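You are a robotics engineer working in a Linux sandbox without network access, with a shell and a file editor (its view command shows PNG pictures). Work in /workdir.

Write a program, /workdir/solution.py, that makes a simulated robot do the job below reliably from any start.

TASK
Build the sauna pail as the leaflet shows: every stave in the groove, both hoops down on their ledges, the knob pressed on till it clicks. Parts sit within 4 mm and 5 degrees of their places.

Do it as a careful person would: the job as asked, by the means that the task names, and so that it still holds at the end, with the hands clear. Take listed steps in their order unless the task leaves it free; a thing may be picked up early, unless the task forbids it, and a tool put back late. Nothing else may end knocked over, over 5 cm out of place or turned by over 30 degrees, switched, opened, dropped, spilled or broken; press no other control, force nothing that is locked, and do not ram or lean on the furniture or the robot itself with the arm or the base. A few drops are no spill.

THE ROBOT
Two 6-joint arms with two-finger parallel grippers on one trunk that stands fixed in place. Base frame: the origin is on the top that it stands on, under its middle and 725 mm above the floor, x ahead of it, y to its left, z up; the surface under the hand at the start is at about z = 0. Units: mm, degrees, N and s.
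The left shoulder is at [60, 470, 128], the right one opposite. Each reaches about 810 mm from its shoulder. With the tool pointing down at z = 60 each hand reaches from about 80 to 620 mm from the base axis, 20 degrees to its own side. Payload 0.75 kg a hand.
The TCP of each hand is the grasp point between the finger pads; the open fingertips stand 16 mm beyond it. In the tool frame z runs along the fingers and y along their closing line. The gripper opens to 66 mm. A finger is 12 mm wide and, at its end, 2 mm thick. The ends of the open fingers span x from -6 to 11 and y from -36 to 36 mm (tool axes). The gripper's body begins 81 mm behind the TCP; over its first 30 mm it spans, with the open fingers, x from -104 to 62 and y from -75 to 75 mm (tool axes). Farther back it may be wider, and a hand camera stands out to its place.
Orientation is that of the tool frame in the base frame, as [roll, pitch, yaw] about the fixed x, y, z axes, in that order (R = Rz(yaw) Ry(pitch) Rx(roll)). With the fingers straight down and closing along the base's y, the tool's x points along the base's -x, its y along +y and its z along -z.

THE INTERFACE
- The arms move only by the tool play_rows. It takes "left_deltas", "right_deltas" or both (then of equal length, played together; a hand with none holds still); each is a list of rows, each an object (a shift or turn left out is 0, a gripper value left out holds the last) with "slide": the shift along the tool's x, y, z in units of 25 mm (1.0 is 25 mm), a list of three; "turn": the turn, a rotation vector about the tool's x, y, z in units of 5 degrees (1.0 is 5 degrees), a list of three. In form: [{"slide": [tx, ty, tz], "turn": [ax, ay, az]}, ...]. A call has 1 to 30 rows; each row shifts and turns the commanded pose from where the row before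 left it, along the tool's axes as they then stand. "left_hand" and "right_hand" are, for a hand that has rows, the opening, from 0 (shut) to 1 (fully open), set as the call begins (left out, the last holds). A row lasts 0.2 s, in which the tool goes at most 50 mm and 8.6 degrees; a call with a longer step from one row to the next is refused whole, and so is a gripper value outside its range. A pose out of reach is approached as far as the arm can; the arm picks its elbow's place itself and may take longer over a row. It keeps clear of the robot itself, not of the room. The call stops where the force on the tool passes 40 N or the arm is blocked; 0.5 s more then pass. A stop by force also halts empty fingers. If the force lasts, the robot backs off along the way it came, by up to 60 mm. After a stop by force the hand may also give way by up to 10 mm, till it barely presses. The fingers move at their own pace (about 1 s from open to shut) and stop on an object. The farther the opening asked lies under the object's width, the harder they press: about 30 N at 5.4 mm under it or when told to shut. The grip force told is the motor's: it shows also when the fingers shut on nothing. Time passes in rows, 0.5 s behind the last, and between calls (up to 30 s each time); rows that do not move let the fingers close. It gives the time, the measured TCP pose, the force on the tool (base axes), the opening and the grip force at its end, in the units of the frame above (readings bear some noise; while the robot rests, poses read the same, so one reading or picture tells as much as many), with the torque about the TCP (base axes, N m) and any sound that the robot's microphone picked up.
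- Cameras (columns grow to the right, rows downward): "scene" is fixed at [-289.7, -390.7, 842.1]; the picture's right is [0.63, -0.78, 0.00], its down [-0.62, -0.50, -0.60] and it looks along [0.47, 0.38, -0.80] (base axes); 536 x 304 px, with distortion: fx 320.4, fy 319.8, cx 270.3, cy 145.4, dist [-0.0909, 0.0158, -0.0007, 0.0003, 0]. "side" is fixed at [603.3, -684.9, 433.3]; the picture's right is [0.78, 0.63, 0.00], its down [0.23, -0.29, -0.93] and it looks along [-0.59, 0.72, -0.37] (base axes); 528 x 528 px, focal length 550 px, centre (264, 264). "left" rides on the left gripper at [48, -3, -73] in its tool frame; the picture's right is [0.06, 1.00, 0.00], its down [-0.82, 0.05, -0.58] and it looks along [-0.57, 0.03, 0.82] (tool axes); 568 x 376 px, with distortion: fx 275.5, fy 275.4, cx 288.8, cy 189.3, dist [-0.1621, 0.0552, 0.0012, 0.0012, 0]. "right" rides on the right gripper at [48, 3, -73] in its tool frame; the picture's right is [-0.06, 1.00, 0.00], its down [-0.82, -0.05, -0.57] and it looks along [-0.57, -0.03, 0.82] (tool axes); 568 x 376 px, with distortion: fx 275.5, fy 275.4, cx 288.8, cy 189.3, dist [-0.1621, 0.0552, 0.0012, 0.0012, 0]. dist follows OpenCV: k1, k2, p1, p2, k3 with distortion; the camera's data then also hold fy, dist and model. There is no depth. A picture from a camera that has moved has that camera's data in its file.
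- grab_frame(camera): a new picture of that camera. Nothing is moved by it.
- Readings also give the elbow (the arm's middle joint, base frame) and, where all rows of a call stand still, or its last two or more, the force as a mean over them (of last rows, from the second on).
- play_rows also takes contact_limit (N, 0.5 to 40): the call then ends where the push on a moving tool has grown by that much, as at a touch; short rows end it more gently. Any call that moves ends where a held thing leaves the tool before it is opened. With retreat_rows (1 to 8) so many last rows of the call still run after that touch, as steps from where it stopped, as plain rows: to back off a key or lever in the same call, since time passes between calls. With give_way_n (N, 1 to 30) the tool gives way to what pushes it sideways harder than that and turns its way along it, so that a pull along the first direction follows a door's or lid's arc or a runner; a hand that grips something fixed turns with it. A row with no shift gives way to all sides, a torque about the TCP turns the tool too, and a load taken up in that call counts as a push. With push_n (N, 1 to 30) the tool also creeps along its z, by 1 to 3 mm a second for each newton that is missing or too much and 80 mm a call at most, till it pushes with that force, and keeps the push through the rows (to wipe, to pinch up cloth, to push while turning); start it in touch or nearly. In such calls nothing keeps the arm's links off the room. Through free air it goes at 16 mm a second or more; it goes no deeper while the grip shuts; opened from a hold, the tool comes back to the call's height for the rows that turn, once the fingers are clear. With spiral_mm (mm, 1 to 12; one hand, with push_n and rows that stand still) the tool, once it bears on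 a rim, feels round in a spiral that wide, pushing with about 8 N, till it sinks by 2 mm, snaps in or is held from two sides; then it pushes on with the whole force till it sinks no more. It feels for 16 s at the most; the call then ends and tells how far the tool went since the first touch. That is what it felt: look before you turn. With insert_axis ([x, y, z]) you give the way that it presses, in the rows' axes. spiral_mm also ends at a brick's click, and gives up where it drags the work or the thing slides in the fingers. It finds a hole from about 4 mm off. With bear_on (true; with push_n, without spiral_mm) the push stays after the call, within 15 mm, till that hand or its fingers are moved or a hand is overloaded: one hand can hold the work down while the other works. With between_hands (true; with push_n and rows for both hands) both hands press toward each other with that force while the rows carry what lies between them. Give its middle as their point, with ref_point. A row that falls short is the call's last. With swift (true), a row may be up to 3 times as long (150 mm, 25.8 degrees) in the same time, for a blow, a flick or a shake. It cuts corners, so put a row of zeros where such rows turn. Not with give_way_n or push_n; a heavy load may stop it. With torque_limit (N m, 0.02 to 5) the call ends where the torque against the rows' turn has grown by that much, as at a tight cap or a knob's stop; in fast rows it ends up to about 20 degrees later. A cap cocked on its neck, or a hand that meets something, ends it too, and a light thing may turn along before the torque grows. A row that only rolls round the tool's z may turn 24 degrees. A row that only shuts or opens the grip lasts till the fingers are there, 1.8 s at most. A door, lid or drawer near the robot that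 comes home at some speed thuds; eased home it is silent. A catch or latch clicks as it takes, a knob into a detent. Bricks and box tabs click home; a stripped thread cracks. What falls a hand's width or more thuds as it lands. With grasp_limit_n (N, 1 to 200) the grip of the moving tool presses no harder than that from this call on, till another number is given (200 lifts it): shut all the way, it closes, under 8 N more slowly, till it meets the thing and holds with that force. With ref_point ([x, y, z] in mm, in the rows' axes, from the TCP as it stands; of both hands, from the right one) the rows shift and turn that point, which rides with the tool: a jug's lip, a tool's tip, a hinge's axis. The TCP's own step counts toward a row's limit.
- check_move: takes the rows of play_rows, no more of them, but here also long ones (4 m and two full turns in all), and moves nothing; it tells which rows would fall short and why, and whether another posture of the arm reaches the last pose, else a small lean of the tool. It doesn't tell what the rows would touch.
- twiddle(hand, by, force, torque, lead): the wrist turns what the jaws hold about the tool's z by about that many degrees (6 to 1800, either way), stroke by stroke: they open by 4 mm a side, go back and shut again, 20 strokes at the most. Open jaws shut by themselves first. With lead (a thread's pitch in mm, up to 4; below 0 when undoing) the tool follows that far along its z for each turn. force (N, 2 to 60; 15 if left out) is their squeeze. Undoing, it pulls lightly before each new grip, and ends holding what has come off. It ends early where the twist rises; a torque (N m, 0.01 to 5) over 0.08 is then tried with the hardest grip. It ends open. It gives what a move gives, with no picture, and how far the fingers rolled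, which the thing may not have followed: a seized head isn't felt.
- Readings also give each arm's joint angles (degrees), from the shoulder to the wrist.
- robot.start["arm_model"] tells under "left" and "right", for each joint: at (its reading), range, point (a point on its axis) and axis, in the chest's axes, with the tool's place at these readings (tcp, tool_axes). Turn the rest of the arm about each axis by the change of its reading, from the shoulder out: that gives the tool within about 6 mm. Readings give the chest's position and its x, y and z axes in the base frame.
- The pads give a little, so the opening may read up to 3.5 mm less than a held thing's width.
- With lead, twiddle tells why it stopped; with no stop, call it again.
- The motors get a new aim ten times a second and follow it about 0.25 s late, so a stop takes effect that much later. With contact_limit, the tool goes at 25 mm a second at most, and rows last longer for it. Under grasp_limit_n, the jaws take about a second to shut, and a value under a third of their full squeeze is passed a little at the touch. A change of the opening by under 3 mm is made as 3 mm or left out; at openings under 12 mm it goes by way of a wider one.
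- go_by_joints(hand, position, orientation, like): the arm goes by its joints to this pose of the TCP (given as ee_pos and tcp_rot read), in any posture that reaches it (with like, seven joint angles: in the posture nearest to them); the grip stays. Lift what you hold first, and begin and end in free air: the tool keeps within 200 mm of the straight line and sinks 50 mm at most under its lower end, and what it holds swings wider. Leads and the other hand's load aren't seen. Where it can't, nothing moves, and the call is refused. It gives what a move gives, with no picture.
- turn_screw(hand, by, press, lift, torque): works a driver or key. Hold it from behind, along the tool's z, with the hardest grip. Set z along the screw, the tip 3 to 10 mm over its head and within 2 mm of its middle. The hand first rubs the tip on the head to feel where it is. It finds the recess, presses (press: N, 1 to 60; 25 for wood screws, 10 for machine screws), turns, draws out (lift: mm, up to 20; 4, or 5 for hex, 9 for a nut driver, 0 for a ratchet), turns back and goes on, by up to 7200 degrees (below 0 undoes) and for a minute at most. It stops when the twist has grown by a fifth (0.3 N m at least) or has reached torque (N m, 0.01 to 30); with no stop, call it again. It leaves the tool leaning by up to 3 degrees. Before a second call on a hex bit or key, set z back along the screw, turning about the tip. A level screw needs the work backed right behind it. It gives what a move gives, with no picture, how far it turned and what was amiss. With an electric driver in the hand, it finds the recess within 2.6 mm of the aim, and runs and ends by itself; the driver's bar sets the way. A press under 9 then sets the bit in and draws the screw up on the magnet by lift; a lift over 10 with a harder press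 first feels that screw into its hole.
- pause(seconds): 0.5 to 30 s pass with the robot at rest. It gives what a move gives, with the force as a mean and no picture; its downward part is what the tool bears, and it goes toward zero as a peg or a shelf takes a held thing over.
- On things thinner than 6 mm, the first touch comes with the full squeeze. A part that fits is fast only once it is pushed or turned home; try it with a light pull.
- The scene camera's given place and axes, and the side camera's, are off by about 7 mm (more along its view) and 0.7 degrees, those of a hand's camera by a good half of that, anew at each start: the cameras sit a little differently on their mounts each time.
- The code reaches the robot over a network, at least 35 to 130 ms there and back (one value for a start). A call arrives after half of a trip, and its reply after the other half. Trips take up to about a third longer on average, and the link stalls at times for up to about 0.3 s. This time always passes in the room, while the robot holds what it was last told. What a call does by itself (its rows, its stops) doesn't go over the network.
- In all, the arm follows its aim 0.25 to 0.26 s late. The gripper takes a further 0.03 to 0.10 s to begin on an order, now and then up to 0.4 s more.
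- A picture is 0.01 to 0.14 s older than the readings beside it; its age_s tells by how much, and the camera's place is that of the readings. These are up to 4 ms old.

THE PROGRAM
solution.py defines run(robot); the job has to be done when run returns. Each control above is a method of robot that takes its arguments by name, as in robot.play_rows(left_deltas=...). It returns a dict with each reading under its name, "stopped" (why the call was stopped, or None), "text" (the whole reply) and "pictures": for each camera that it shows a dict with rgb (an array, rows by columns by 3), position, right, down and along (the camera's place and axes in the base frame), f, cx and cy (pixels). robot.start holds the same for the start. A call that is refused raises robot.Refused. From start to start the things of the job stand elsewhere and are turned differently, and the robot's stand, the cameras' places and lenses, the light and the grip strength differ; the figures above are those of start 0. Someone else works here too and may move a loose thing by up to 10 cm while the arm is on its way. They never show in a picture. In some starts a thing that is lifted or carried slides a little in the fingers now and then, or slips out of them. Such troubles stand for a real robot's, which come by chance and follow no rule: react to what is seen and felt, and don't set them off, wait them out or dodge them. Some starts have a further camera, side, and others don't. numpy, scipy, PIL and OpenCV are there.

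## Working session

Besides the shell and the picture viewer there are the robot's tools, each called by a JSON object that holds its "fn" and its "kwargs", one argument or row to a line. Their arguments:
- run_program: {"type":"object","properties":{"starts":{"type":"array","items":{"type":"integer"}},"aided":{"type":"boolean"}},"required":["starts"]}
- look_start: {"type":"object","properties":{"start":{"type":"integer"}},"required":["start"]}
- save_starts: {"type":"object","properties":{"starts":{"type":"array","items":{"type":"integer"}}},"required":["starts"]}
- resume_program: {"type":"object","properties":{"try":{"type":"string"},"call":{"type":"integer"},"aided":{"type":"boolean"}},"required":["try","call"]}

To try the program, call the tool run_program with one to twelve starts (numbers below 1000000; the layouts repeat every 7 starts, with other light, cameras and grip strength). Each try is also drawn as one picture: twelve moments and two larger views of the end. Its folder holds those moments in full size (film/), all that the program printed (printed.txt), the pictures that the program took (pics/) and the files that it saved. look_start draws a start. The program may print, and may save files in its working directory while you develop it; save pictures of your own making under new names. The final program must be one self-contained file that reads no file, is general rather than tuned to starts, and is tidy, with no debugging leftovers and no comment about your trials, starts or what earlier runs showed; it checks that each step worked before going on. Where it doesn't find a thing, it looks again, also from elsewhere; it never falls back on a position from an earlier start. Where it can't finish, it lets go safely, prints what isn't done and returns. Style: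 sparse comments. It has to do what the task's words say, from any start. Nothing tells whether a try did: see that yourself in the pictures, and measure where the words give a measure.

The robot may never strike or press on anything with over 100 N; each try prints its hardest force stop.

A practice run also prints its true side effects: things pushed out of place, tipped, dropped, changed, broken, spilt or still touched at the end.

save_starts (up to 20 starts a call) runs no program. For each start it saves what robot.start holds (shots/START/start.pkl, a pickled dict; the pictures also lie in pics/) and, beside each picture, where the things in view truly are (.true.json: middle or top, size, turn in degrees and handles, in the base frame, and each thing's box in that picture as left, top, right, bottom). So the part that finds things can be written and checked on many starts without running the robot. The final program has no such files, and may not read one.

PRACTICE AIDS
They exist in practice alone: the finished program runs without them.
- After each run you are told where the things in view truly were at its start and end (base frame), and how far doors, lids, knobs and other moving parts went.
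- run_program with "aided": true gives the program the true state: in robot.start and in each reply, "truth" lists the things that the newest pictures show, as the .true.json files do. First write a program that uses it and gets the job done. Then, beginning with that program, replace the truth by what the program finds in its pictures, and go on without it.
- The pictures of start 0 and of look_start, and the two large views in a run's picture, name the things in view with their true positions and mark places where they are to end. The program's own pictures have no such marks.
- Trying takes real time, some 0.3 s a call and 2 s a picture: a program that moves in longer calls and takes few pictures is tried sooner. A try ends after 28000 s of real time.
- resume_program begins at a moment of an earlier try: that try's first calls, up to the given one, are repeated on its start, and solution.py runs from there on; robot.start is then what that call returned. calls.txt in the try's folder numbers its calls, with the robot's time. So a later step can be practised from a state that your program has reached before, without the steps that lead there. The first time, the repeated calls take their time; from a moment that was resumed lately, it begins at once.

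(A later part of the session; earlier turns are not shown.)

```bash
cd /workdir/dev; cat src/20_view.py src/30_shapes.py
```

```text
# ---------------------------------------------------------------- pictures

BRIGHT = vec(1, 1, 1) / 3


def picture_pose(picture):
    axes = np.array([picture['right'], picture['down'], picture['along']], float).T
    return Pose(picture['position'], Rotation.from_matrix(axes).as_matrix())


def sample(image, uv):
    flat = np.asarray(uv, np.float32).reshape(-1, 2)
    grid = np.resize(flat, (len(flat) // 1024 + 1, 1024, 2)) if len(flat) else np.zeros((1, 1, 2), np.float32)
    values = cv2.remap(image, grid, None, cv2.INTER_LINEAR, borderMode=cv2.BORDER_REPLICATE)
    return values.reshape(-1, *image.shape[2:])[:len(flat)].reshape(*uv.shape[:-1], *image.shape[2:])


class View:
    def __init__(self, picture):
        self.rgb = np.asarray(picture['rgb'], np.float32)
        self.pose = picture_pose(picture)
        self.focal = vec(picture['f'], picture.get('fy', picture['f']))
        self.middle = vec(picture['cx'], picture['cy'])
        self.dist = vec(*picture.get('dist', [0] * 5))
        self.size = vec(self.rgb.shape[1], self.rgb.shape[0])
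        self.smooth = cv2.GaussianBlur(self.rgb, (0, 0), .7)
        self.fingers = []

    def project(self, points, pose=None):
        pose = pose or self.pose
        c = (np.asarray(points) - pose.p) @ pose.R
        z = np.maximum(c[..., 2], 1.)
        x, y = c[..., 0] / z, c[..., 1] / z
        r = np.minimum(x * x + y * y, 3.)
        k1, k2, p1, p2, k3 = self.dist
        d = 1 + r * (k1 + r * (k2 + r * k3))
        return self.middle + self.focal * np.stack([x * d + 2 * p1 * x * y + p2 * (r + 2 * x * x),
                                                    y * d + p1 * (r + 2 * y * y) + 2 * p2 * x * y], -1)

    def inside(self, uv, margin=3):
        return np.all((uv > margin) & (uv < self.size - 1 - margin), axis=-1)

    def hidden(self, points, others=()):
        mask = ~self.inside(self.project(points))
        for shape, pose in [*self.fingers, *others]:
            back = pose.inv()
            mask[~mask] = shape.hides(back(points[~mask]), back(self.pose.p), shape.margin)
        return mask


class Shape:
    """Points on a thing's edges with the two faces that meet there, and the convex blocks that it is made of.

    A thing with a tint is known by its silhouette, being that way off the colour around it.
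    The tops of a pale thing are brighter than what lies around them.
    """

    def __init__(self, *hulls, name='', pitch=4., tint=None, pale=False, margin=.8):
        self.name, self.margin, self.tint, self.pale = name, margin, tint, pale
        self.rows = np.zeros((0, 4, 3))
        hulls = [ConvexHull(corners) for corners in hulls]
        self.blocks = [np.unique(hull.equations.round(4), axis=0) for hull in hulls]
        for hull in hulls:
            for i, facet in enumerate(hull.simplices):
                for k, j in enumerate(hull.neighbors[i]):
                    faces = hull.equations[[i, j], :3]
                    if i < j and faces[0] @ faces[1] < .9999:
                        self.add_line(*hull.points[np.delete(facet, k)], *faces, pitch)
        for block in self.blocks:
            point, _, first, second = self.rows.transpose(1, 0, 2)
            covered = [((point + .3 * (a - 1.5 * b)) @ block[:, :3].T + block[:, 3]).max(1) < 0
                       for a, b in ((first, second), (second, first))]
            self.rows = self.rows[~(covered[0] | covered[1]) | ((first * second).sum(1) > .6)]

    @staticmethod
    def joined(parts, pale=False):
        whole = Shape(tint=parts[0][0].tint, pale=pale)
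        for shape, pose in parts:
            rows = shape.rows @ pose.R.T
            rows[:, 0] += pose.p
            whole.rows = np.concatenate([whole.rows, rows])
            for block in shape.blocks:
                normals = block[:, :3] @ pose.R.T
                whole.blocks.append(np.c_[normals, block[:, 3] - normals @ pose.p])
        return whole

    def only(self, keep):
        part = copy.copy(self)
        part.rows = self.rows[keep(self.rows[:, 0])]
        return part

    def tinted(self, tint):
        twin = copy.copy(self)
        twin.tint = tint
        return twin

    def add_line(self, a, b, first, second, pitch):
        n = max(1, round(norm(b - a) / pitch))
        rows = [[a + (b - a) * (i + .5) / n, (b - a) / n, first, second] for i in range(n)]
        self.rows = np.concatenate([self.rows, rows])

    def add_circle(self, radius, z, outward, upward, pitch=2.5):
        for a in np.linspace(0, 360, round(2 * np.pi * radius / pitch), endpoint=False):
            row = [radius * heading(a) + z * UP, pitch * heading(a + 90), upward * UP, outward * heading(a)]
            self.rows = np.concatenate([self.rows, [row]])
        return self

    def hides(self, points, eye, margin):
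        mask = np.zeros(len(points), bool)
        for block in self.blocks:
            near, far = points @ block[:, :3].T + block[:, 3] - margin, block[:, :3] @ eye + block[:, 3] - margin
            t = near / (near - far + 1e-9)
            enter, leave = np.where(near > 0, t, 0).max(1), np.where(far > 0, t, 1).min(1)
            mask |= (enter < leave) & ~((near > 0) & (far > 0)).any(1)
        return mask


class Outline:
    """The edges of a shape that a view should show, as points some 3 pixels apart."""

    def __init__(self, view, shape, pose, others=(), above=-np.inf):
        self.view = view
        point, tangent, first, second = shape.rows.transpose(1, 0, 2)
        eye = pose.inv()(view.pose.p)
        a, b = (unit(eye - point) * first).sum(1), (unit(eye - point) * second).sum(1)
        sharp = ((first * second).sum(1) < .6) & (shape.tint is None)
        keep = ((a * b < 0) | (sharp & (np.minimum(a, b) > .12))) & (pose(point)[:, 2] > above)
        uv = view.project(pose(point))
        along = 10 * (view.project(pose(point + .1 * tangent)) - uv)
        keep &= np.diff(np.cumsum(np.linalg.norm(along, axis=1) * keep) // 3, prepend=0) > 0
        keep[keep] = ~shape.hides(point[keep], eye, -.05)
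        keep[keep] = ~view.hidden(pose(point[keep]), others)
        self.points, uv, along = point[keep], uv[keep], unit(along[keep])
        self.across = along[:, ::-1] * (-1, 1)
        top = (np.maximum(first[:, 2], second[:, 2]) > .99)[keep] & shape.pale
        out = (first + second)[keep] - np.outer(top, UP)
        self.across *= np.sign(((view.project(pose(self.points + .2 * out)) - uv) * self.across).sum(1))[:, None]
        self.signed, self.tint = (top, BRIGHT) if shape.tint is None else (np.ones_like(top), shape.tint)

    def contrast(self, uv, half=1.):
        shape = (-1,) + (1,) * (uv.ndim - 2)
        across = self.across.reshape(*shape, 2)
        step = sample(self.view.smooth, uv - half * across) - sample(self.view.smooth, uv + half * across)
        return np.where(self.signed.reshape(shape), step @ self.tint, np.linalg.norm(step, axis=-1) / 3 ** .5)

    def match(self, pose, reach):
        uv = self.view.project(pose(self.points))
        steps = np.arange(-reach - .5, reach + .6, .5)
        at, along = uv[:, None] + self.across[:, None] * steps[:, None], self.across[:, None, ::-1] * (-1, 1)
        c = sum(self.contrast(at + k * along) for k in (-1, 0, 1)) / 3
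        low, mid, high = c[:, :-2], c[:, 1:-1], c[:, 2:]
        merit = np.sqrt(np.maximum(mid, 0)) * ((mid >= low) & (mid > high)) * np.exp(-(steps[1:-1] / reach) ** 2)
        best = np.arange(len(uv)), merit.argmax(1)
        bend = np.minimum(low[best] - 2 * mid[best] + high[best], -1e-6)
        shift = steps[1:-1][best[1]] + np.clip(.25 * (low[best] - high[best]) / bend, -.5, .5)
        self.found = uv + self.across * shift[:, None]
        self.weight = np.clip((mid[best] - 4) / 20, 0, 1) * (merit[best] > 0)

    def misses(self, pose):
        return ((self.view.project(pose(self.points)) - self.found) * self.across).sum(1)


def solve(residuals, x, sigma, weight=1., scale=np.inf, rounds=4):
    """Robust least squares in which each unknown is also drawn to 0 by its sigma. Gives the covariance too."""
    x, prior = np.array(x, float), np.diag(1 / np.asarray(sigma, float) ** 2)
    for _ in range(rounds):
        r = residuals(x)
        J = np.array([residuals(x + d) - r for d in np.eye(len(x)) * .01]) / .01
        weighted = J * weight / (1 + (r / scale) ** 2)
        spread = np.linalg.inv(weighted @ J.T + prior)
        x -= spread @ (weighted @ r + prior @ x)
    return x, spread


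class Fit:
    """A thing's pose fitted to its edges in a view. sigma: how well the guess is known, in its own axes."""

    def __init__(self, view, shapes, guess, sigma, others=(), above=-np.inf, reaches=(5, 3, 2, 1.5)):
        x = np.zeros(6)
        for reach in reaches:
            outlines = [Outline(view, shape, guess.nudged(x), others, above) for shape in shapes]
            for outline in outlines:
                outline.match(guess.nudged(x), reach)
            weight = np.concatenate([outline.weight for outline in outlines])

            def misses(x):
                return np.concatenate([outline.misses(guess.nudged(x)) for outline in outlines])
            x, self.spread = solve(misses, x, sigma, 2 * weight, reach / 3, rounds=3)
        self.pose, self.outlines = guess.nudged(x), outlines
        self.count = int(((abs(misses(x)) < .8) & (weight > .15)).sum())
        self.total, self.share = len(weight), self.count / max(len(weight), 1)
        if hasattr(view, 'n'): LOG.append(dict(kind='fit', n=view.n, uv=np.concatenate([view.project(self.pose(o.points)) for o in outlines]), miss=misses(x), weight=weight, pose=(self.pose.p, self.pose.R), guess=(guess.p, guess.R)))  #DBG

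    def doubt(self, point=(0, 0, 0)):  #DBG
        J = np.hstack([np.eye(3), np.radians(np.cross(np.eye(3), point)).T])  #DBG
        return np.sqrt(np.diag(J @ self.spread @ J.T))  #DBG


def slid(view, shape, pose, span, others=(), above=-np.inf, turns=(0,)):
    """The pose, shifted over the table and turned, at which the shape's edges have the most contrast."""
    outline = Outline(view, shape, pose, others, above)
    if not len(outline.points):
        return pose
    grain = norm(pose(outline.points.mean(0)) - view.pose.p) / view.focal[0]
    ticks = np.arange(-span, span + .01, max(2 * grain, span / 16))
    shifts = np.stack([*np.meshgrid(ticks, ticks), np.zeros((len(ticks),) * 2)], -1).reshape(-1, 3)
    best = []
    for turn in turns:
        turned = Pose(pose.p, rot_z(turn) @ pose.R)
        uv = view.project(turned(outline.points)[:, None] + shifts)
        score = (np.sqrt(np.clip(outline.contrast(uv, max(1.5, np.diff(ticks)[0] / grain * .7)), 0, 90))
                 * view.inside(uv)).mean(0)
        best.append((score.max(), turned.shifted(shifts[score.argmax()])))
    return max(best, key=lambda b: b[0])[1]


def combined(x=(0,), y=(0,), z=(0,), roll=(0,), pitch=(0,)):
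    return np.array(list(itertools.product(x, y, z, roll, pitch, [0])), float)


def likeliest(outline, pose, moves, cost, count):
    """Moves, each unlike the others, after which the edges that they shift have the most contrast."""
    if not len(outline.points):
        return
    turns = Rotation.from_rotvec(moves[:, 3:], degrees=True).as_matrix()
    uv = outline.view.project(pose((turns @ outline.points.T).transpose(2, 0, 1) + moves[:, :3]))
    weight = np.clip((uv * outline.across[:, None]).sum(-1).std(1), .01, 10) ** 2
    score = weight @ (np.sqrt(np.clip(outline.contrast(uv, 2.), 0, 40)) * outline.view.inside(uv))
    score = score / (score.max() + 1e-9) - cost
    for _ in range(count):
        if score.max() > 0:
            best = score.argmax()
            score[(abs(moves - moves[best]) < 2.5).all(1)] = 0
            yield best


def refit(view, shape, pose, pivot, moves, sigma, others=(), above=-np.inf):
    """The best fit near the pose or near the likeliest of some moves about a pivot; far moves have to fit better."""
    centred, guess = Shape.joined([(shape, Pose(-pivot))]), pose @ Pose(pivot)
    cost = .003 * abs(moves / sigma).sum(1)
    fits = [(0, Fit(view, [centred], guess, sigma, others, above, (6, 4, 2.5, 1.5)))]
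    for i in likeliest(Outline(view, centred, guess, others, above), guess, moves, cost, 8):
        fits.append((.01 + cost[i], Fit(view, [centred], guess.nudged(moves[i]), sigma, others, above, (4, 2.5, 1.5))))
    fit = max(fits, key=lambda f: f[1].count / (f[1].total + 5) - f[0])[1]
    if hasattr(view, 'n'): LOG[-len(fits):] = [LOG[-len(fits):][[f for _, f in fits].index(fit)]]  #DBG
    fit.pose = fit.pose @ Pose(-pivot)
    return fit


# ---------------------------------------------------------------- the parts and the fingers

RIM_Z, FLOOR_Z, DISC_APOTHEM, RING_OUTER = 32., 6., 74.7, 95.
STAVE_INNER, STAVE_HEIGHT, STAVE_HALF_ANGLE = 75., 128., 14.8
STAVE_STEPS = ((0, 58, 90.75), (58, 98, 87.9), (98, STAVE_HEIGHT, 85.))  # from, to, outer radius
NECK_Z, PEG_Z, PEG_X = 185., 197., 4.35
RACK_Z, SLAT_HEIGHT = 12., 13.
HOOP_HEIGHT, HOOP_WALL = 18., 2.4
SLOT_RADIUS, TOP_Z = 75.1, FLOOR_Z + STAVE_HEIGHT
KNOB_HEIGHT = 28.
COPPER, BLACK, NOT_GREEN = vec(.4, -.3, -.4), vec(-.1, -.7, 0), vec(.7, -1.6, .7)


def prism(outline, low, high):
    return [(x, y, z) for x, y in outline for z in (low, high)]


def box(x, y, z):
    return [(a, b, c) for a in x for b in y for c in z]


def stave_blocks():
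    """In the stave's own frame: the foot's inner edge runs along y through the origin, and x points outward."""
    half = STAVE_INNER * np.tan(np.radians(STAVE_HALF_ANGLE))
    angles = np.linspace(-STAVE_HALF_ANGLE, STAVE_HALF_ANGLE, 7)
    return [prism([(0, half), (0, -half)] + [(r * heading(a))[:2] - (STAVE_INNER, 0) for a in angles], low, high)
            for low, high, r in STAVE_STEPS]


def handle_blocks():
    thick = (0, 2 * PEG_X)
    return [box(thick, (-17.5, 17.5), [STAVE_HEIGHT]) + box(thick, (-11, 11), [150]), box(thick, (-11, 11), (150, NECK_Z)),
            prism([(4 * heading(a))[:2] + (PEG_X, 0) for a in range(0, 360, 30)], NECK_Z, PEG_Z)]


def finger_corners(side, gap=0.):
    corners = np.array([(-1.7, 0, 16), (7.9, 0, 16), (-1.7, 3.2, 16), (7.9, 3.2, 16),
                        (-23.5, 5.9, -45), (17.2, 5.5, -38), (-23.5, 25, -45), (19.2, 25, -38)])
    return (corners + (0, gap / 2, 0)) * (1, side, 1)


def slot(k):
    """A stave's place in the pail's frame, whose origin is the middle of the disc's top."""
    return Pose(R=rot_z(30 * k)) @ Pose((SLOT_RADIUS, 0, FLOOR_Z - RIM_Z))


class Hoop(Shape):
    """In its own frame, whose origin is the middle of its lower edge."""

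    def __init__(self, name, radius, ledge, tint):
        super().__init__(name=name, tint=tint, margin=2.)
        self.radius, self.ledge = radius, ledge
        self.pinch = vec(radius - HOOP_WALL / 2, 0, 0)
        piece = Shape(box((radius - 1.8, radius - 1.4), (-12, 12), (1.5, HOOP_HEIGHT - 1.5)))
        self.blocks = Shape.joined([(piece, Pose(R=rot_z(a))) for a in range(0, 360, 15)]).blocks
        self.add_circle(radius, 17.5, 1, 1).add_circle(radius, .8, 1, -1).add_circle(radius - HOOP_WALL, HOOP_HEIGHT, -1, 1)


COPPER_HOOP, BLACK_HOOP = Hoop('copper hoop', 91.5, 58., COPPER), Hoop('black hoop', 88.5, 98., BLACK)
STAVE = Shape(*stave_blocks(), name='stave', pitch=.8)
HANDLE = Shape(*stave_blocks(), *handle_blocks(), name='handle stave', pitch=.8)
WALL = Shape.joined([(HANDLE.only(lambda p: p[:, 2] > STAVE_HEIGHT + 1), slot(0))] + [
    (STAVE.only(lambda p: (p[:, 2] > STAVE_HEIGHT - .1) & (abs(p[:, 1]) < 18)), slot(k)) for k in range(1, 12)], pale=True)
WALL.margin = -.5
KNOB = Shape([r * heading(a) + z * UP for r, z in ((10.8, 0), (15.2, 6), (15.6, 21), (12, KNOB_HEIGHT))
              for a in range(0, 360, 12)], name='knob', pitch=1.2)
PEG = Shape.joined([(HANDLE.only(lambda p: p[:, 2] > STAVE_HEIGHT + 1), Pose((-PEG_X, 0, -PEG_Z)))])
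DISC = Shape(prism([(DISC_APOTHEM / np.cos(np.radians(15)) * heading(15 + 30 * k))[:2] for k in range(12)],
                   FLOOR_Z - RIM_Z, 0), pale=True).only(lambda p: p[:, 2] > -.1)
BULK = Shape(prism([(104 * heading(a))[:2] for a in range(0, 360, 30)], -RIM_Z, TOP_Z - RIM_Z))
RING = Shape(tint=COPPER).add_circle(RING_OUTER - .8, -.5, 1, 1)
FINGERS = {s: Shape(finger_corners(s), box((-30, 24), (5 * s, 60 * s), (-70, -38)), margin=1.2) for s in (1, -1)}
OPEN_FINGERS = Shape(finger_corners(1, FULL_OPEN), finger_corners(-1, FULL_OPEN),
                     pitch=2.5, tint=-BRIGHT).only(lambda p: p[:, 2] > -30)
HAND_BODY = np.array(box((-24, 20), (-47, 47), [-42]) + box((-28, 28), (-75, -40, 0, 40, 75), (-75, -111))
                     + box([62], (-14, 14), (-60, -90)) + box((-104, -65), (-25, 25), (-81, -130))
                     + box((-35, 35), (-35, 35), (-150, -200)), float)
```

```bash
cd /workdir/dev; cat src/40_find.py
```

```text
# ---------------------------------------------------------------- finding things

class Plan:
    """A view redrawn from above, for things at one height."""

    def __init__(self, view, middle, span, z, grain, others=()):
        ticks = np.arange(-span, span + .01, grain)
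        self.grain = grain
        self.points = np.stack([*np.meshgrid(middle[0] + ticks, middle[1] + ticks), np.full((len(ticks),) * 2, z)], -1)
        self.rgb = sample(view.smooth, view.project(self.points))
        self.seen = ~view.hidden(self.points.reshape(-1, 3), others).reshape(self.rgb.shape[:2])
        self.seen &= unit(self.points - view.pose.p) @ view.pose.R[:, 2] > .5

    def kernel_points(self, span):
        ticks = np.arange(-(span // self.grain), span // self.grain + 1) * self.grain
        return np.stack(np.meshgrid(ticks, ticks), -1)

    def mean(self, values, kernel, needed=.5):
        """The mean of the values under the kernel at each place; nan where too little of it is in view."""
        kernel = np.float32(kernel / kernel.sum())
        seen, total = (cv2.filter2D(np.float32(a), -1, kernel, borderType=cv2.BORDER_CONSTANT)
                       for a in (self.seen, values * self.seen))
        return np.where(seen > needed, total / np.maximum(seen, .01), np.nan)

    def match(self, shape, turns, middle, span):
        """Where and how turned the shape's edges in this plane best fit edges that are brighter inside."""
        light = cv2.GaussianBlur(np.log(self.rgb.mean(-1) + 20), (0, 0), 1.3 / self.grain)
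        slope = np.stack(np.gradient(light, self.grain)[::-1])
        slope = np.float32(slope / (np.linalg.norm(slope, axis=0) + .03) * self.seen)
        point, _, first, second = shape.rows.transpose(1, 0, 2)
        inward, half = -unit((first + second)[:, :2]), int(np.linalg.norm(point[:, :2], axis=1).max() / self.grain) + 2
        found = []
        for turn in turns:
            R, kernel = rot_z(turn)[:2, :2], np.zeros((2 * half + 1, 2 * half + 1, 2), np.float32)
            column, row = (point[:, :2] @ R.T / self.grain + half).round().astype(int).T
            np.add.at(kernel, (row, column), inward @ R.T / len(point))
            score = sum(cv2.filter2D(slope[i], -1, kernel[..., i], borderType=cv2.BORDER_CONSTANT) for i in (0, 1))
            found.append((*self.best(score, middle, span), turn))
        place, score, turn = max(found, key=lambda f: f[1])
        return Pose(place, rot_z(turn)), score

    def best(self, score, middle, span):
        near = np.linalg.norm(self.points[..., :2] - middle[:2], axis=-1) < span
        score = np.where(near & ~np.isnan(score), score, -1e3)
        at = np.unravel_index(score.argmax(), score.shape)
        return self.points[at], score[at]


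def log_colours(rgb):
    """Brightness, red over green and green over blue, which a change of exposure only shifts or leaves alone."""
    r, g, b = np.moveaxis(np.log(rgb + 8), -1, 0)
    return g, r - g, g - b


def spot_disc(view, middle, span, heights=(0,)):
    """Roughly where the bright disc within the copper ring is, and how well it stands out."""
    found = []
    for height in heights:
        plan = Plan(view, middle, span + 100, RIM_Z + height, 2.5)
        light, red, _ = log_colours(plan.rgb)
        r = np.linalg.norm(plan.kernel_points(115), axis=-1)
        inner, brim, groove, ring, table = (r < 64), (r > 64) & (r < 74), (r > 78) & (r < 88), (r > 84) & (r < 96), r > 102
        score = (np.minimum(plan.mean(light, inner, .4), plan.mean(light, brim, .4)) - plan.mean(light, groove, .4)
                 + plan.mean(red, ring, .4) - plan.mean(red, table & (r < 114), .3))
        found.append(plan.best(score, middle, span))
    return max(found, key=lambda f: f[1])


def fit_disc(view, middle, span, sigma):
    place, score = spot_disc(view, middle, span, sigma[2] * np.linspace(-1.6, 1.6, 5))
    if score > .5:
        guess = slid(view, DISC, Pose(place), 4, turns=range(-15, 15, 5))
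        fit = Fit(view, [DISC], guess, sigma, reaches=(9, 7, 5, 3, 2, 1.5))
        if fit.share > .8 and fit.count > 40:
            return fit


def spot_hoop(view, hoop, middle, span, others):
    plan = Plan(view, middle, span + 115, HOOP_HEIGHT / 2, 2., others)
    tone = np.log(plan.rgb + 8) @ hoop.tint
    r = np.linalg.norm(plan.kernel_points(hoop.radius + 22), axis=-1) - hoop.radius + HOOP_WALL / 2
    wall, inside, outside = (plan.mean(tone, abs(r - at) < 3, .4) for at in (0, -13, 13))
    return plan.best(wall - np.maximum(inside, outside), middle, span)


def fit_hoop(view, hoop, middle, span, others):
    place, score = spot_hoop(view, hoop, middle, span, others)
    fit = Fit(view, [hoop], Pose(place * (1, 1, 0)), (5, 5, 1, .3, .3, .01), others, reaches=(7, 4, 2.5, 1.5))
    note('   hoop', hoop.name, score, fit.share, fit.count, fit.pose.p, turn_of(fit.pose.R))  #DBG
    if score > .08 and fit.share > .5 and fit.count > 60:
        return fit


def spot_knob(view, middle, span, others):
    plan = Plan(view, middle, span + 40, KNOB_HEIGHT / 2, 2., others)
    _, red, yellow = log_colours(plan.rgb)
    tone = red - .5 * yellow
    points = plan.kernel_points(36)
    r, way = np.linalg.norm(points, axis=-1), np.arctan2(points[..., 1], points[..., 0]) // (np.pi / 3)
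    around = np.sort(np.nan_to_num([plan.mean(tone, (r > 24) & (r < 34) & (way == i)) for i in range(-3, 3)]), axis=0)
    return plan.best(plan.mean(tone, r < 13, .8) - around[-2], middle, span)


def fit_knob(view, middle, span, others):
    place, score = spot_knob(view, middle, span, others)
    fit = Fit(view, [KNOB], Pose(place * (1, 1, 0)), (5, 5, 1.5, .5, .5, .01), reaches=(9, 5, 3, 1.5))
    note('   knob', score, fit.share, fit.count, fit.pose.p, turn_of(fit.pose.R))  #DBG
    if score > .12 and fit.share > .5:
        return fit


def rack_layout(with_handle):
    """The staves of a rack in its own frame, which lies on their feet and is turned as they are."""
    return [(HANDLE if with_handle and (x, y) == (-50, 30) else STAVE, Pose((x - 5, y, 0)))
            for x in (-50, 0, 50) for y in (30, -30)]


def fit_rack(view, parts, middle, span):
    tops = Shape.joined([part for part in parts if part[0] is STAVE]).only(lambda p: p[:, 2] > STAVE_HEIGHT - .1)
    plan = Plan(view, middle, span + 90, RACK_Z + STAVE_HEIGHT, 1.5)
    pose, score = plan.match(tops, range(-132, -47, 3), middle, span)
    fit = Fit(view, [Shape.joined(parts, pale=True)], pose.shifted(-STAVE_HEIGHT * UP), (4, 4, 3, .7, .7, 3), above=35)
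    note('rack', score, fit.share, fit.count, fit.pose.p, turn_of(fit.pose.R))  #DBG
    if score > .35 and fit.share > .6:
        return fit


def fit_mount(arm, views):
    """Where the hand's camera really sits, from the outline of the open fingers."""
    view = copy.copy(views[0])
    view.smooth = np.sort([v.smooth for v in views], axis=0)[-2:].mean(0)
    view.pose, view.fingers = arm.stated_mount, []
    fit = Fit(view, [OPEN_FINGERS], Pose(), (5, 5, 5, .3, .3, .3), reaches=(45, 30, 20, 12, 6, 3, 2))
    note('mount', arm.name, fit.share, fit.count, fit.pose.p, turn_of(fit.pose.R))  #DBG
    return fit.pose.inv() @ arm.stated_mount if fit.share > .6 else None


def calibrate(sightings):
    """The pail's pose, the joint and camera offsets that bring the sightings of it together, and how many agree.

    A sighting is an arm, its joint readings and the disc's pose in its camera's frame.
    """
    arms = list(dict.fromkeys(arm for arm, _, _ in sightings))
    arm, q, disc = sightings[0]
    first = arm.forward(q + arm.offsets) @ arm.mount @ disc
    known = np.concatenate([[0, 0, 0]] + [np.r_[arm.offsets, np.zeros(6)] for arm in arms])

    def pail(x):
        return standing(first.p[0] + x[0], first.p[1] + x[1], RIM_Z, bearing(first.R[:, 0]) + x[2])

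    def misses(x):
        rows, back = [], pail(x).inv()
        for arm, q, disc in sightings:
            own = x[3 + 12 * arms.index(arm):][:12]
            miss = back @ arm.forward(q + own[:6]) @ arm.mount.nudged(own[6:]) @ disc
            rows.append(np.r_[miss.p / .5, miss.R[:2, 2] / np.radians(.3), wrap(bearing(miss.R[:, 0]), 30) / .2])
        return np.ravel(rows)

    sigma = [100] * 3 + ([2, 2, 2, 4, 4, 6] + [.7] * 3 + [.2] * 3) * len(arms)
    x, _ = solve(misses, known, sigma, rounds=3)
    x, spread = solve(misses, x, sigma, scale=3)
    note('calib', len(sightings), np.sqrt((misses(x).reshape(-1, 6) ** 2).mean(0)) * vec(.5, .5, .5, .3, .3, .2), pail(x).p, bearing(pail(x).R[:, 0]))  #DBG
    for i, arm in enumerate(arms): note('  ', arm.name, x[3 + 12 * i:][:12], '+-', np.sqrt(np.diag(spread))[3 + 12 * i:][:6])  #DBG
    agreeing = int((abs(misses(x)).reshape(-1, 6).max(1) < 6).sum())
    return pail(x), {arm: x[3 + 12 * i:][:12] for i, arm in enumerate(arms)}, agreeing
```

```bash
cd /workdir/dev; cat src/50_cell.py
```

```text
# ---------------------------------------------------------------- the job

FOOT = vec(8, 0, 0)  # the middle of a stave's foot
CARRY_Z = 155.  # a foot at this height passes over every plain stave
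STAVE_SLIPS = combined(y=range(-7, 8), z=range(-18, 7), roll=range(-7, 8))
HOOP_SLIPS = combined(z=range(-14, 5, 2), roll=range(-9, 10, 2), pitch=range(-10, 5, 2))
PEG_SHIFTS = combined(range(-9, 10), range(-9, 10), (-2, 0, 2))
KNOB_SLIPS = combined(range(-6, 7, 2), range(-6, 7, 2), range(-12, 5, 2))


def stave_grip(shape, side, tilt):
    """The tool in a stave's frame, pinching its faces, with camera and wrist toward one side of it."""
    x, z = (5, 102) if shape is STAVE else (PEG_X, 144)
    return Pose((x, 0, z + tilt / 10), leaning(90 * side, tilt, 90 * side - 180)) @ Pose(-TIP)


class Job:
    def __init__(self, robot):
        self.robot = robot
        self.left, self.right = self.arms = Arm(robot, 'left'), Arm(robot, 'right')
        self.pail = self.pail_at_first = None
        self.knob = self.presser = None  # the knob's pose once it is on the peg, and the arm that put it there
        self.racks = {}
        self.racked = {arm: rack_layout(arm is self.left) for arm in self.arms}
        self.placed = {}  # slot: shape and pose in the pail's frame
        self.carried = set()  # hoops that have been taken toward the pail

    def other(self, arm):
        return self.left if arm is self.right else self.right

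    def scene(self):
        picture = self.robot.grab_frame(camera='scene')['pictures']['scene']
        LOG.append(dict(kind='scene', pic=picture)); note('   scene', len(LOG) - 1)  #DBG
        return View(picture)

    def park(self, arm):
        goal = Pose((250, 400 * arm.side, 310), DOWN)
        if arm.pose.gap(goal)[0] > 30:
            if arm.pose.p[2] < 200:
                arm.line(arm.pose.shifted(50 * UP), step=12)
            arm.line(arm.within_reach(at_height(arm.pose, max(arm.pose.p[2], 255)), goal.p), step=30)
            arm.line(goal, step=35, opening=FULL_OPEN)

    def put_back(self, arm):
        shape, origin = arm.load.shape, arm.load.origin
        stave, home = shape in (STAVE, HANDLE), arm.holding_at(origin)
        if norm((arm.pose.p - home.p)[:2]) > 15:
            height = home.p[2] + (CARRY_Z - RACK_Z if stave else 225)
            arm.line(arm.within_reach(at_height(arm.pose, height), home.p), at_height(home, height))
        if stave:
            for x, y in ((0, 0), (0, 0), (1.5, 0), (-1.5, 0), (0, 1.5), (0, -1.5)):
                arm.line(arm.holding_at(origin.shifted(32 * UP)), step=10, rest=2)
                self.see_held(arm, arm.look())
                if self.seat_stave(arm, origin @ Pose((x, y, 0)), SLAT_HEIGHT):
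                    break
        else:
            arm.lower(home, TIP, (20, 14, 7, 1))
        arm.grip(min(arm.width + 20, FULL_OPEN))

    def let_go(self):
        """Puts what the hands hold back where it was taken, and parks them."""
        for arm in sorted(self.arms, key=lambda arm: bool(arm.load)):
            if arm.load:
                self.put_back(arm)
            self.park(arm)

    def attempt(self, step, *args, tries=4):
        for left in reversed(range(tries)):
            try:
                return step(*args)
            except Trouble as trouble:
                note('   TROUBLE', trouble)  #DBG
                if not left:
                    raise
                print(f'Trying again, as {trouble}.')
                self.let_go()

    def vantage(self, arm, target, axes, distance, above=12.):
        """The tool's pose from which its camera sees the target, so many degrees above the picture's middle."""
        camera = axes @ arm.mount.R
        return Pose(target - distance * camera @ rot_x(above)[:, 2], camera) @ arm.mount.inv()

    def standing_staves(self):
        return ([(shape, self.pail @ pose) for shape, pose in self.placed.values()]
                + [(shape, rack @ pose) for arm, rack in self.racks.items() for shape, pose in self.racked[arm]])

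    def room(self, tool):
        """How far the hand's body keeps from the table, the trunk, the racks and the pail."""
        columns = [((0, 0), 45, 500), (self.pail.p, RING_OUTER, TOP_Z if self.placed else RIM_Z)]
        columns += [(rack.p, 90, RACK_Z + (STAVE_HEIGHT if self.racked[arm] else 20)) for arm, rack in self.racks.items()]
        if self.placed:
            columns.append(((self.pail @ slot(0)).p, 28, FLOOR_Z + PEG_Z))
        points = tool(HAND_BODY)
        return min(points[:, 2].min(), *(np.maximum(np.linalg.norm(points[:, :2] - middle[:2], axis=1) - radius,
                                                    points[:, 2] - top).min() for middle, radius, top in columns))

    def strain(self, arm, *tools):
        """A cost for poses that are out of reach or too near to something."""
        return 20 * max(2 - min(map(arm.slack, tools)), 0) + 4 * max(10 - min(map(self.room, tools)), 0)

    # ------------------------------------------------------------ getting ready

    def calibrate(self):
        """Finds the pail's bottom and, from many views of it, what the joint readings are off by."""
        for arm in self.arms:
            arm.jump(arm.pose.shifted(20 * UP))
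            self.park(arm)
        sightings = []
        for arm in self.arms:
            own = self.sight_disc(arm)
            _, corrections, agreeing = calibrate(own) if own else (None, None, 0)
            if agreeing < max(4, len(own) - 1):
                raise Trouble(f'the {arm.name} hand got no steady view of the bottom')
            arm.offsets = corrections[arm][:6]
            sightings += own
        pail, corrections, agreeing = calibrate(sightings)
        if agreeing < len(sightings) - 2:
            raise Trouble('the hands do not agree on where the bottom is')
        self.pail = self.pail_at_first = standing(*pail.p, wrap(bearing(pail.R[:, 0]), 30))
        for arm in self.arms:
            arm.offsets, arm.mount = corrections[arm][:6], arm.mount.nudged(corrections[arm][6:])

    def sight_disc(self, arm):
        middle, score = spot_disc(self.scene(), vec(190, 0, RIM_Z), 220)
        note('scene disc', middle, score)  #DBG
        views, sightings = [], []
        for towards, tilt, yaw in ((20, 22, 0), (70, 30, 45), (60, 25, 100), (20, 28, 60), (-10, 32, 5),
                                   (10, 30, -45), (45, 22, -90), (75, 30, -30)):
            goals = (self.vantage(arm, middle, leaning(towards * arm.side, t, yaw * arm.side), 275, 14)
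                     for t in (tilt, tilt + 7, tilt + 14))
            goal = next((goal for goal in goals if arm.slack(goal) > 0 and goal.p[2] > 170), None)
            if goal:
                if not views:
                    arm.line(arm.within_reach(at_height(goal, 280), arm.shoulder, 8), step=35)
                arm.line(goal, step=30, rest=2)
                views.append(arm.look())
        self.park(arm)
        if views:
            arm.mount = fit_mount(arm, views) or arm.mount
        for view in views:
            view.pose = arm.forward(view.q) @ arm.mount
            fit = fit_disc(view, middle, 110, (30, 30, 20, 6, 6, 15))
            note('  disc', (fit.share, fit.count) if fit else None)  #DBG
            if fit:
                sightings.append((arm, view.q, view.pose.inv() @ fit.pose))
        return sightings

    def find_rack(self, arm):
        middle = vec(self.pail_at_first.p[0] + 60, self.pail_at_first.p[1] + 240 * arm.side, RACK_Z + STAVE_HEIGHT)
        for shift, yaw in ((0, 0), (0, 60), (60, -30), (-60, 20)):
            target = middle + (0, shift, 0)
            goal = self.vantage(arm, target, leaning(30 * arm.side, 10, yaw * arm.side), 230, 18)
            arm.line(arm.within_reach(goal, arm.shoulder + (200, 0, 0)), step=30, rest=2)
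            fit = fit_rack(arm.look(), self.racked[arm], target, 120)
            if fit:
                self.racks[arm] = level(fit.pose, RACK_Z)
                return
        raise Trouble(f'the {arm.name} rack was not found')

    def see_pail(self, view, held=(), needed=.42):
        """Brings the pail's pose up to date from a close view. Tells whether the view agrees with it."""
        def walled(points):
            return np.isin(np.round(np.arctan2(points[:, 1], points[:, 0]) * 6 / np.pi) % 12, list(self.placed))

        shapes = [RING, DISC.only(lambda p: ~walled(p)), Shape.joined([(DISC.only(walled), Pose())])]
        others = [(shape, pose @ Pose((1, 0, 0))) for shape, pose in self.standing_staves()] + list(held)
        guesses = [level(self.pail, RIM_Z) @ Pose(R=rot_z(turn)) for turn in ([0] if self.placed else (0, 6, -6, 12, -12))]
        fit = max((Fit(view, shapes, guess, (3, 3, .5, .15, .15, 1.5), others, reaches=(8, 5, 2.5, 1.5)) for guess in guesses),
                  key=lambda fit: fit.share)
        note('   pail', fit.share, fit.count, fit.pose.p, turn_of(fit.pose.R), '+-', fit.doubt())  #DBG
        agrees = fit.share > needed and fit.count > 12 and (not self.placed or norm(fit.pose.p - self.pail.p) < 6)
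        if agrees:
            self.pail = fit.pose
        return agrees

    def find_pail(self, arm):
        """Looks for the pail afresh, as it may have been moved."""
        for yaw, tilt in ((0, 20), (60, 25), (-60, 25)):
            goal = self.vantage(arm, self.pail.p, leaning(40 * arm.side, tilt, yaw * arm.side), 370, 14)
            arm.line(arm.within_reach(at_height(arm.pose, 260), goal.p), arm.within_reach(goal, arm.shoulder + (250, 0, 0)),
                     step=25, rest=2, opening=FULL_OPEN)
            view, before = arm.look(), self.pail
            if self.placed:
                whole = Shape.joined([*self.placed.values(), (DISC, Pose())])
                for span in (110, 10):
                    self.pail = slid(view, whole, self.pail, span, turns=range(-15, 16, 3))
            else:
                fit = fit_disc(view, self.pail.p, 130, (10, 10, 2, .5, .5, 15))
                self.pail = standing(*fit.pose.p, wrap(bearing(fit.pose.R[:, 0]) - 10, 30) + 10) if fit else before
            if self.see_pail(view):
                return
            self.pail = before
        raise Trouble('the pail was not found')

    def move_pail(self):
        """Draws the empty pail a little away from the trunk, so that the arms reach every slot."""
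        arm, (left, right) = self.right, (self.racks[arm].p[1] for arm in self.arms)
        free = max((left - right) / 2 - 205, 0)
        goal = standing(min(238, self.pail_at_first.p[0] + 68), (left + right) / 2 - np.clip((left + right) / 2, -free, free), RIM_Z, 15)
        for tried in range(6):
            grip = Pose(R=rot_z(-25 - bearing(self.pail.R[:, 0]))) @ Pose((93.1, 0, 5), leaning(0, 0, 90))
            arm.line((level(self.pail, RIM_Z) @ grip).shifted(150 * UP), step=30, opening=40, rest=2)
            if not self.see_pail(arm.look()):
                self.find_pail(arm)
                continue
            pail = level(self.pail, RIM_Z)
            shift, turn = pail.gap(goal)
            note('drag', shift, turn)  #DBG
            if shift < 4 + 1.5 * tried and turn < 2.5 + tried / 2:
                return self.park(arm)
            arm.line((pail @ grip).shifted(35 * UP), opening=14)
            arm.lower(pail @ grip, TIP, (20, 14, 0))
            arm.grip(0)
            note('   width', arm.width)  #DBG
            if 1.5 < arm.width < 6:
                arm.line(goal @ grip, step=5, rest=2)
                self.pail = arm.pose @ grip.inv()
            arm.grip(14)
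            arm.line(arm.pose.shifted(30 * UP), step=10)
        raise Trouble('the bottom could not be drawn within reach')

    # ------------------------------------------------------------ staves

    def plan_stave(self, arm, k):
        """Which stave to take for a slot, and how to hold it."""
        shape, place = HANDLE if k == 0 else STAVE, level(self.pail, RIM_Z) @ slot(k)
        options = []
        for side, tilt in itertools.product((1, -1), range(0, 45, 2)):
            if k in (1, 2, 10, 11) and side != arm.side or k in (1, 11) and tilt < 12:
                continue  # the hand has to lean away from the handle
            grip = stave_grip(shape, side, tilt)
            high = place @ Pose((5, 0, 50)) @ grip
            slack = min(map(arm.slack, (place @ grip, high, high.shifted(.02 * (high.p - arm.shoulder)))))
            for item in self.racked[arm]:
                if item[0] is shape:
                    tool = self.racks[arm] @ item[1] @ grip
                    both = min(slack, *(arm.slack(tool.shifted(z * UP)) - 1 for z in (0, 120)))
                    crowded = tilt > 20 and any(norm(pose.p - item[1].p - (0, 60 * side, 0)) < 1 for _, pose in self.racked[arm])
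                    cost = (abs(tilt - 10) + 8 * ((k + side) % 12 in self.placed) + 40 * max(.6 - both, 0) + 50 * crowded
                            + side * (tool.p[0] - self.racks[arm].p[0]) / 30)
                    options.append((cost, both, item, grip, side, tilt))
        _, slack, item, grip, side, tilt = min(options, key=lambda option: option[0])
        note('== slot', k, arm.name, 'side', side, 'tilt', tilt, 'slack', slack, item[1].p)  #DBG
        if slack < -.5:
            raise Trouble(f'slot {k} is out of reach')
        return item, grip

    def take_stave(self, arm, item, grip):
        shape, pose = item[0], self.racks[arm] @ item[1]
        others = [other for other in self.standing_staves() if norm(other[1].p - pose.p) > 1]
        above = (pose @ grip).shifted((37 if shape is STAVE else 60) * UP)
        arm.line(at_height(above, max(above.p[2], 235)), above, step=30, opening=36, rest=2)
        moves = combined(range(-8, 9), range(-12, 13), (-2, 0, 2))
        fit = refit(arm.look(), shape, pose, FOOT, moves, (3, 3, 1.2, .5, .5, 3), others, above=35)
        note('   rack stave', fit.share, fit.count, (pose.inv() @ fit.pose).p, turn_of(pose.R.T @ fit.pose.R))  #DBG
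        if fit.share < .4:
            raise Trouble('a stave is not where it was')
        arm.lower(fit.pose @ grip, TIP, (10, 5, 0))
        arm.grasp(shape, fit.pose, 5, 14)
        held = arm.load.pose
        arm.load.pose = held.shifted(-held(grip(TIP)) * (0, 1, 0))
        arm.line(arm.pose.shifted(22 * UP), step=6)
        arm.line(at_height(fit.pose, CARRY_Z) @ grip, rest=2)
        self.see_held(arm, arm.look())

    def see_held(self, arm, view, slips=STAVE_SLIPS):
        """Finds how the stave sits in the fingers now."""
        before = arm.load.pose  #DBG
        fit = refit(view, arm.load.shape, arm.held, arm.load.pose.inv()(TIP), slips, (1, 1.5, 2, 1, .7, 1), above=RIM_Z + 3)
        if fit.share > .4:
            arm.load.pose = arm.pose.inv() @ fit.pose
        note('   in hand', fit.share, fit.count, (before.inv() @ arm.load.pose).p, turn_of(before.R.T @ arm.load.pose.R), '+-', fit.doubt((0, 0, -105)))  #DBG

    def see_placed(self, view, k, held=()):
        shape, pose = self.placed[k]
        others = [(s, self.pail @ p) for j, (s, p) in self.placed.items() if j != k] + list(held)
        moves = combined(range(-2, 3, 2), range(-4, 5, 2), [0] if held else range(0, 28, 2))
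        fit = refit(view, shape, self.pail @ pose, FOOT, moves, (.7, 1, 1, .3, .5, .5), others, RIM_Z + 3)
        now = slot(k).inv() @ self.pail.inv() @ fit.pose  #DBG
        note('   placed', k, fit.share, fit.count, now.p, turn_of(now.R))  #DBG
        seen = fit.share > .45 and fit.count > 20
        if seen:
            self.placed[k] = shape, self.pail.inv() @ fit.pose
        return seen

    def gap_middle(self, view, k, held):
        """How far along the groove the stave should stand from its slot's middle."""
        aside = {}
        for side in (1, -1):
            j = (k + side) % 12
            if j in self.placed:
                self.see_placed(view, j, held)
                aside[side] = (slot(j).inv() @ self.placed[j][1])(vec(5, 0, 60))[1]
        note('   aside', aside)  #DBG
        if len(aside) == 2:
            return (aside[1] + aside[-1]) / 2
        return sum(side * np.clip(side * value, -1.5, 0) for side, value in aside.items())

    def set_stave(self, arm, k):
        def tool(out, aside, height):
            """With the foot so far out from the slot, along it and above the rim."""
            return arm.holding_at(self.pail @ slot(k) @ Pose((out, aside, RIM_Z - FLOOR_Z + height)))

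        def wide_of(height):
            return next((t for t in (tool(out, 0, height) for out in (15, 11, 8)) if arm.slack(t) > 0), tool(5, 0, height))

        def overhead():
            return arm.within_reach(wide_of(CARRY_Z - RIM_Z), arm.load.origin.p, 0)

        def sees_slot(needed):
            arm.line(wide_of(30), step=15, rest=2)
            view = arm.look()
            self.see_held(arm, view)
            return view if self.see_pail(view, [(arm.load.shape, arm.held)], needed) else None

        arm.line(overhead(), step=25)
        for out, along in ((.5, 0), (.5, 0), (.5, 2), (.5, -2), (1.4, 0), (-.4, 0), (.5, 4), (.5, -4)):
            view = sees_slot(.42)
            if not view:
                arm.line(overhead(), arm.holding_at(at_height(arm.load.origin, CARRY_Z)))
                self.find_pail(self.other(arm))
                if not self.placed:
                    self.move_pail()
                self.park(self.other(arm))
                arm.line(overhead())
                view = sees_slot(.3)
            if not view:
                raise Trouble(f'slot {k} is not seen')
            aside = self.gap_middle(view, k, [(arm.load.shape, arm.held)]) + along
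            arm.line(tool(4.5, aside, 22), step=8)
            if self.seat_stave(arm, self.pail @ slot(k) @ Pose((0, aside, 0)), RIM_Z - FLOOR_Z, out):
                return aside
            arm.line(tool(.5, aside, 14), step=8)
        raise Trouble(f'the stave for slot {k} does not enter the groove')

    def seat_stave(self, arm, place, rim, out=0.):
        """Takes the stave down past a rim in steps, until one falls short. Tells whether it is down."""
        foot = arm.load.pose(FOOT)
        arm.lower(arm.holding_at(place @ Pose((out, 0, rim))), foot, (11, 7, 4, 1.5))
        note('   at rim', place.inv()(arm.pose(foot)) - FOOT - (0, 0, rim))  #DBG
        height = place.inv()(arm.pose(foot))[2]
        for goal, wide in ((.85 * rim, out), (.65 * rim, out / 2), (.38 * rim, 0), (1.5, 0)):
            arm.inch(arm.holding_at(place @ Pose((wide, 0, height))), foot, (goal - height) * UP, .4)
            height = place.inv()(arm.pose(foot))[2]
            if height > goal + 3.5:
                break
        self.see_held(arm, arm.look(), combined(z=range(-6, 20)))
        note('   depth', 26 - height, 'seated', place.inv()(arm.held(FOOT)) - FOOT, slant(arm.held))  #DBG
        return place.inv()(arm.held(FOOT))[2] < rim / 3

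    def check_stave(self, arm, k, grip):
        """Looks whether the stave stands on the groove's floor, and presses it down if it is high."""
        for allowed in (3, 4.5, 6):
            view = arm.look()
            self.see_pail(view)
            seen = self.see_placed(view, k)
            shape, pose = self.placed[k]
            high = (slot(k).inv() @ pose).p[2]
            if seen and high < allowed:
                return
            above = arm.pose
            if seen:
                top = vec(5, 0, STAVE_HEIGHT) if shape is STAVE else vec(PEG_X, 0, PEG_Z)
                arm.grip(0)
                arm.lower(self.pail @ pose @ Pose(top, grip.R) @ Pose(-TIP), TIP, (7, 4))
                arm.press(high + 5, 10)
                self.placed[k] = shape, at_height(pose, FLOOR_Z - RIM_Z)
            arm.line(above.shifted(15 * UP), step=10, rest=2, opening=36)
        raise Trouble(f'the stave in slot {k} is not seen standing in the groove')

    def move_stave(self, arm, k):
        if arm not in self.racks:
            self.find_rack(arm)
        item, grip = self.plan_stave(arm, k)
        try:
            self.take_stave(arm, item, grip)
        except Trouble:
            self.let_go()
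            del self.racks[arm]
            raise
        aside = self.set_stave(arm, k)
        arm.grip(28)
        self.racked[arm].remove(item)
        self.placed[k] = item[0], slot(k) @ Pose((0, aside, 0))
        return grip

    def stave(self, arm, k):
        grip = self.attempt(self.move_stave, arm, k)
        arm.line(arm.pose.shifted((65 if k == 0 else 50) * UP), step=12, rest=2)
        self.check_stave(arm, k, grip)
        arm.line(arm.within_reach(at_height(arm.pose, 240), self.racks[arm].p, 0), step=25)

    def staves(self, arm, slots):
        for k in slots:
            self.stave(arm, k)
            save(self, k)  #DBG
        self.park(arm)
```

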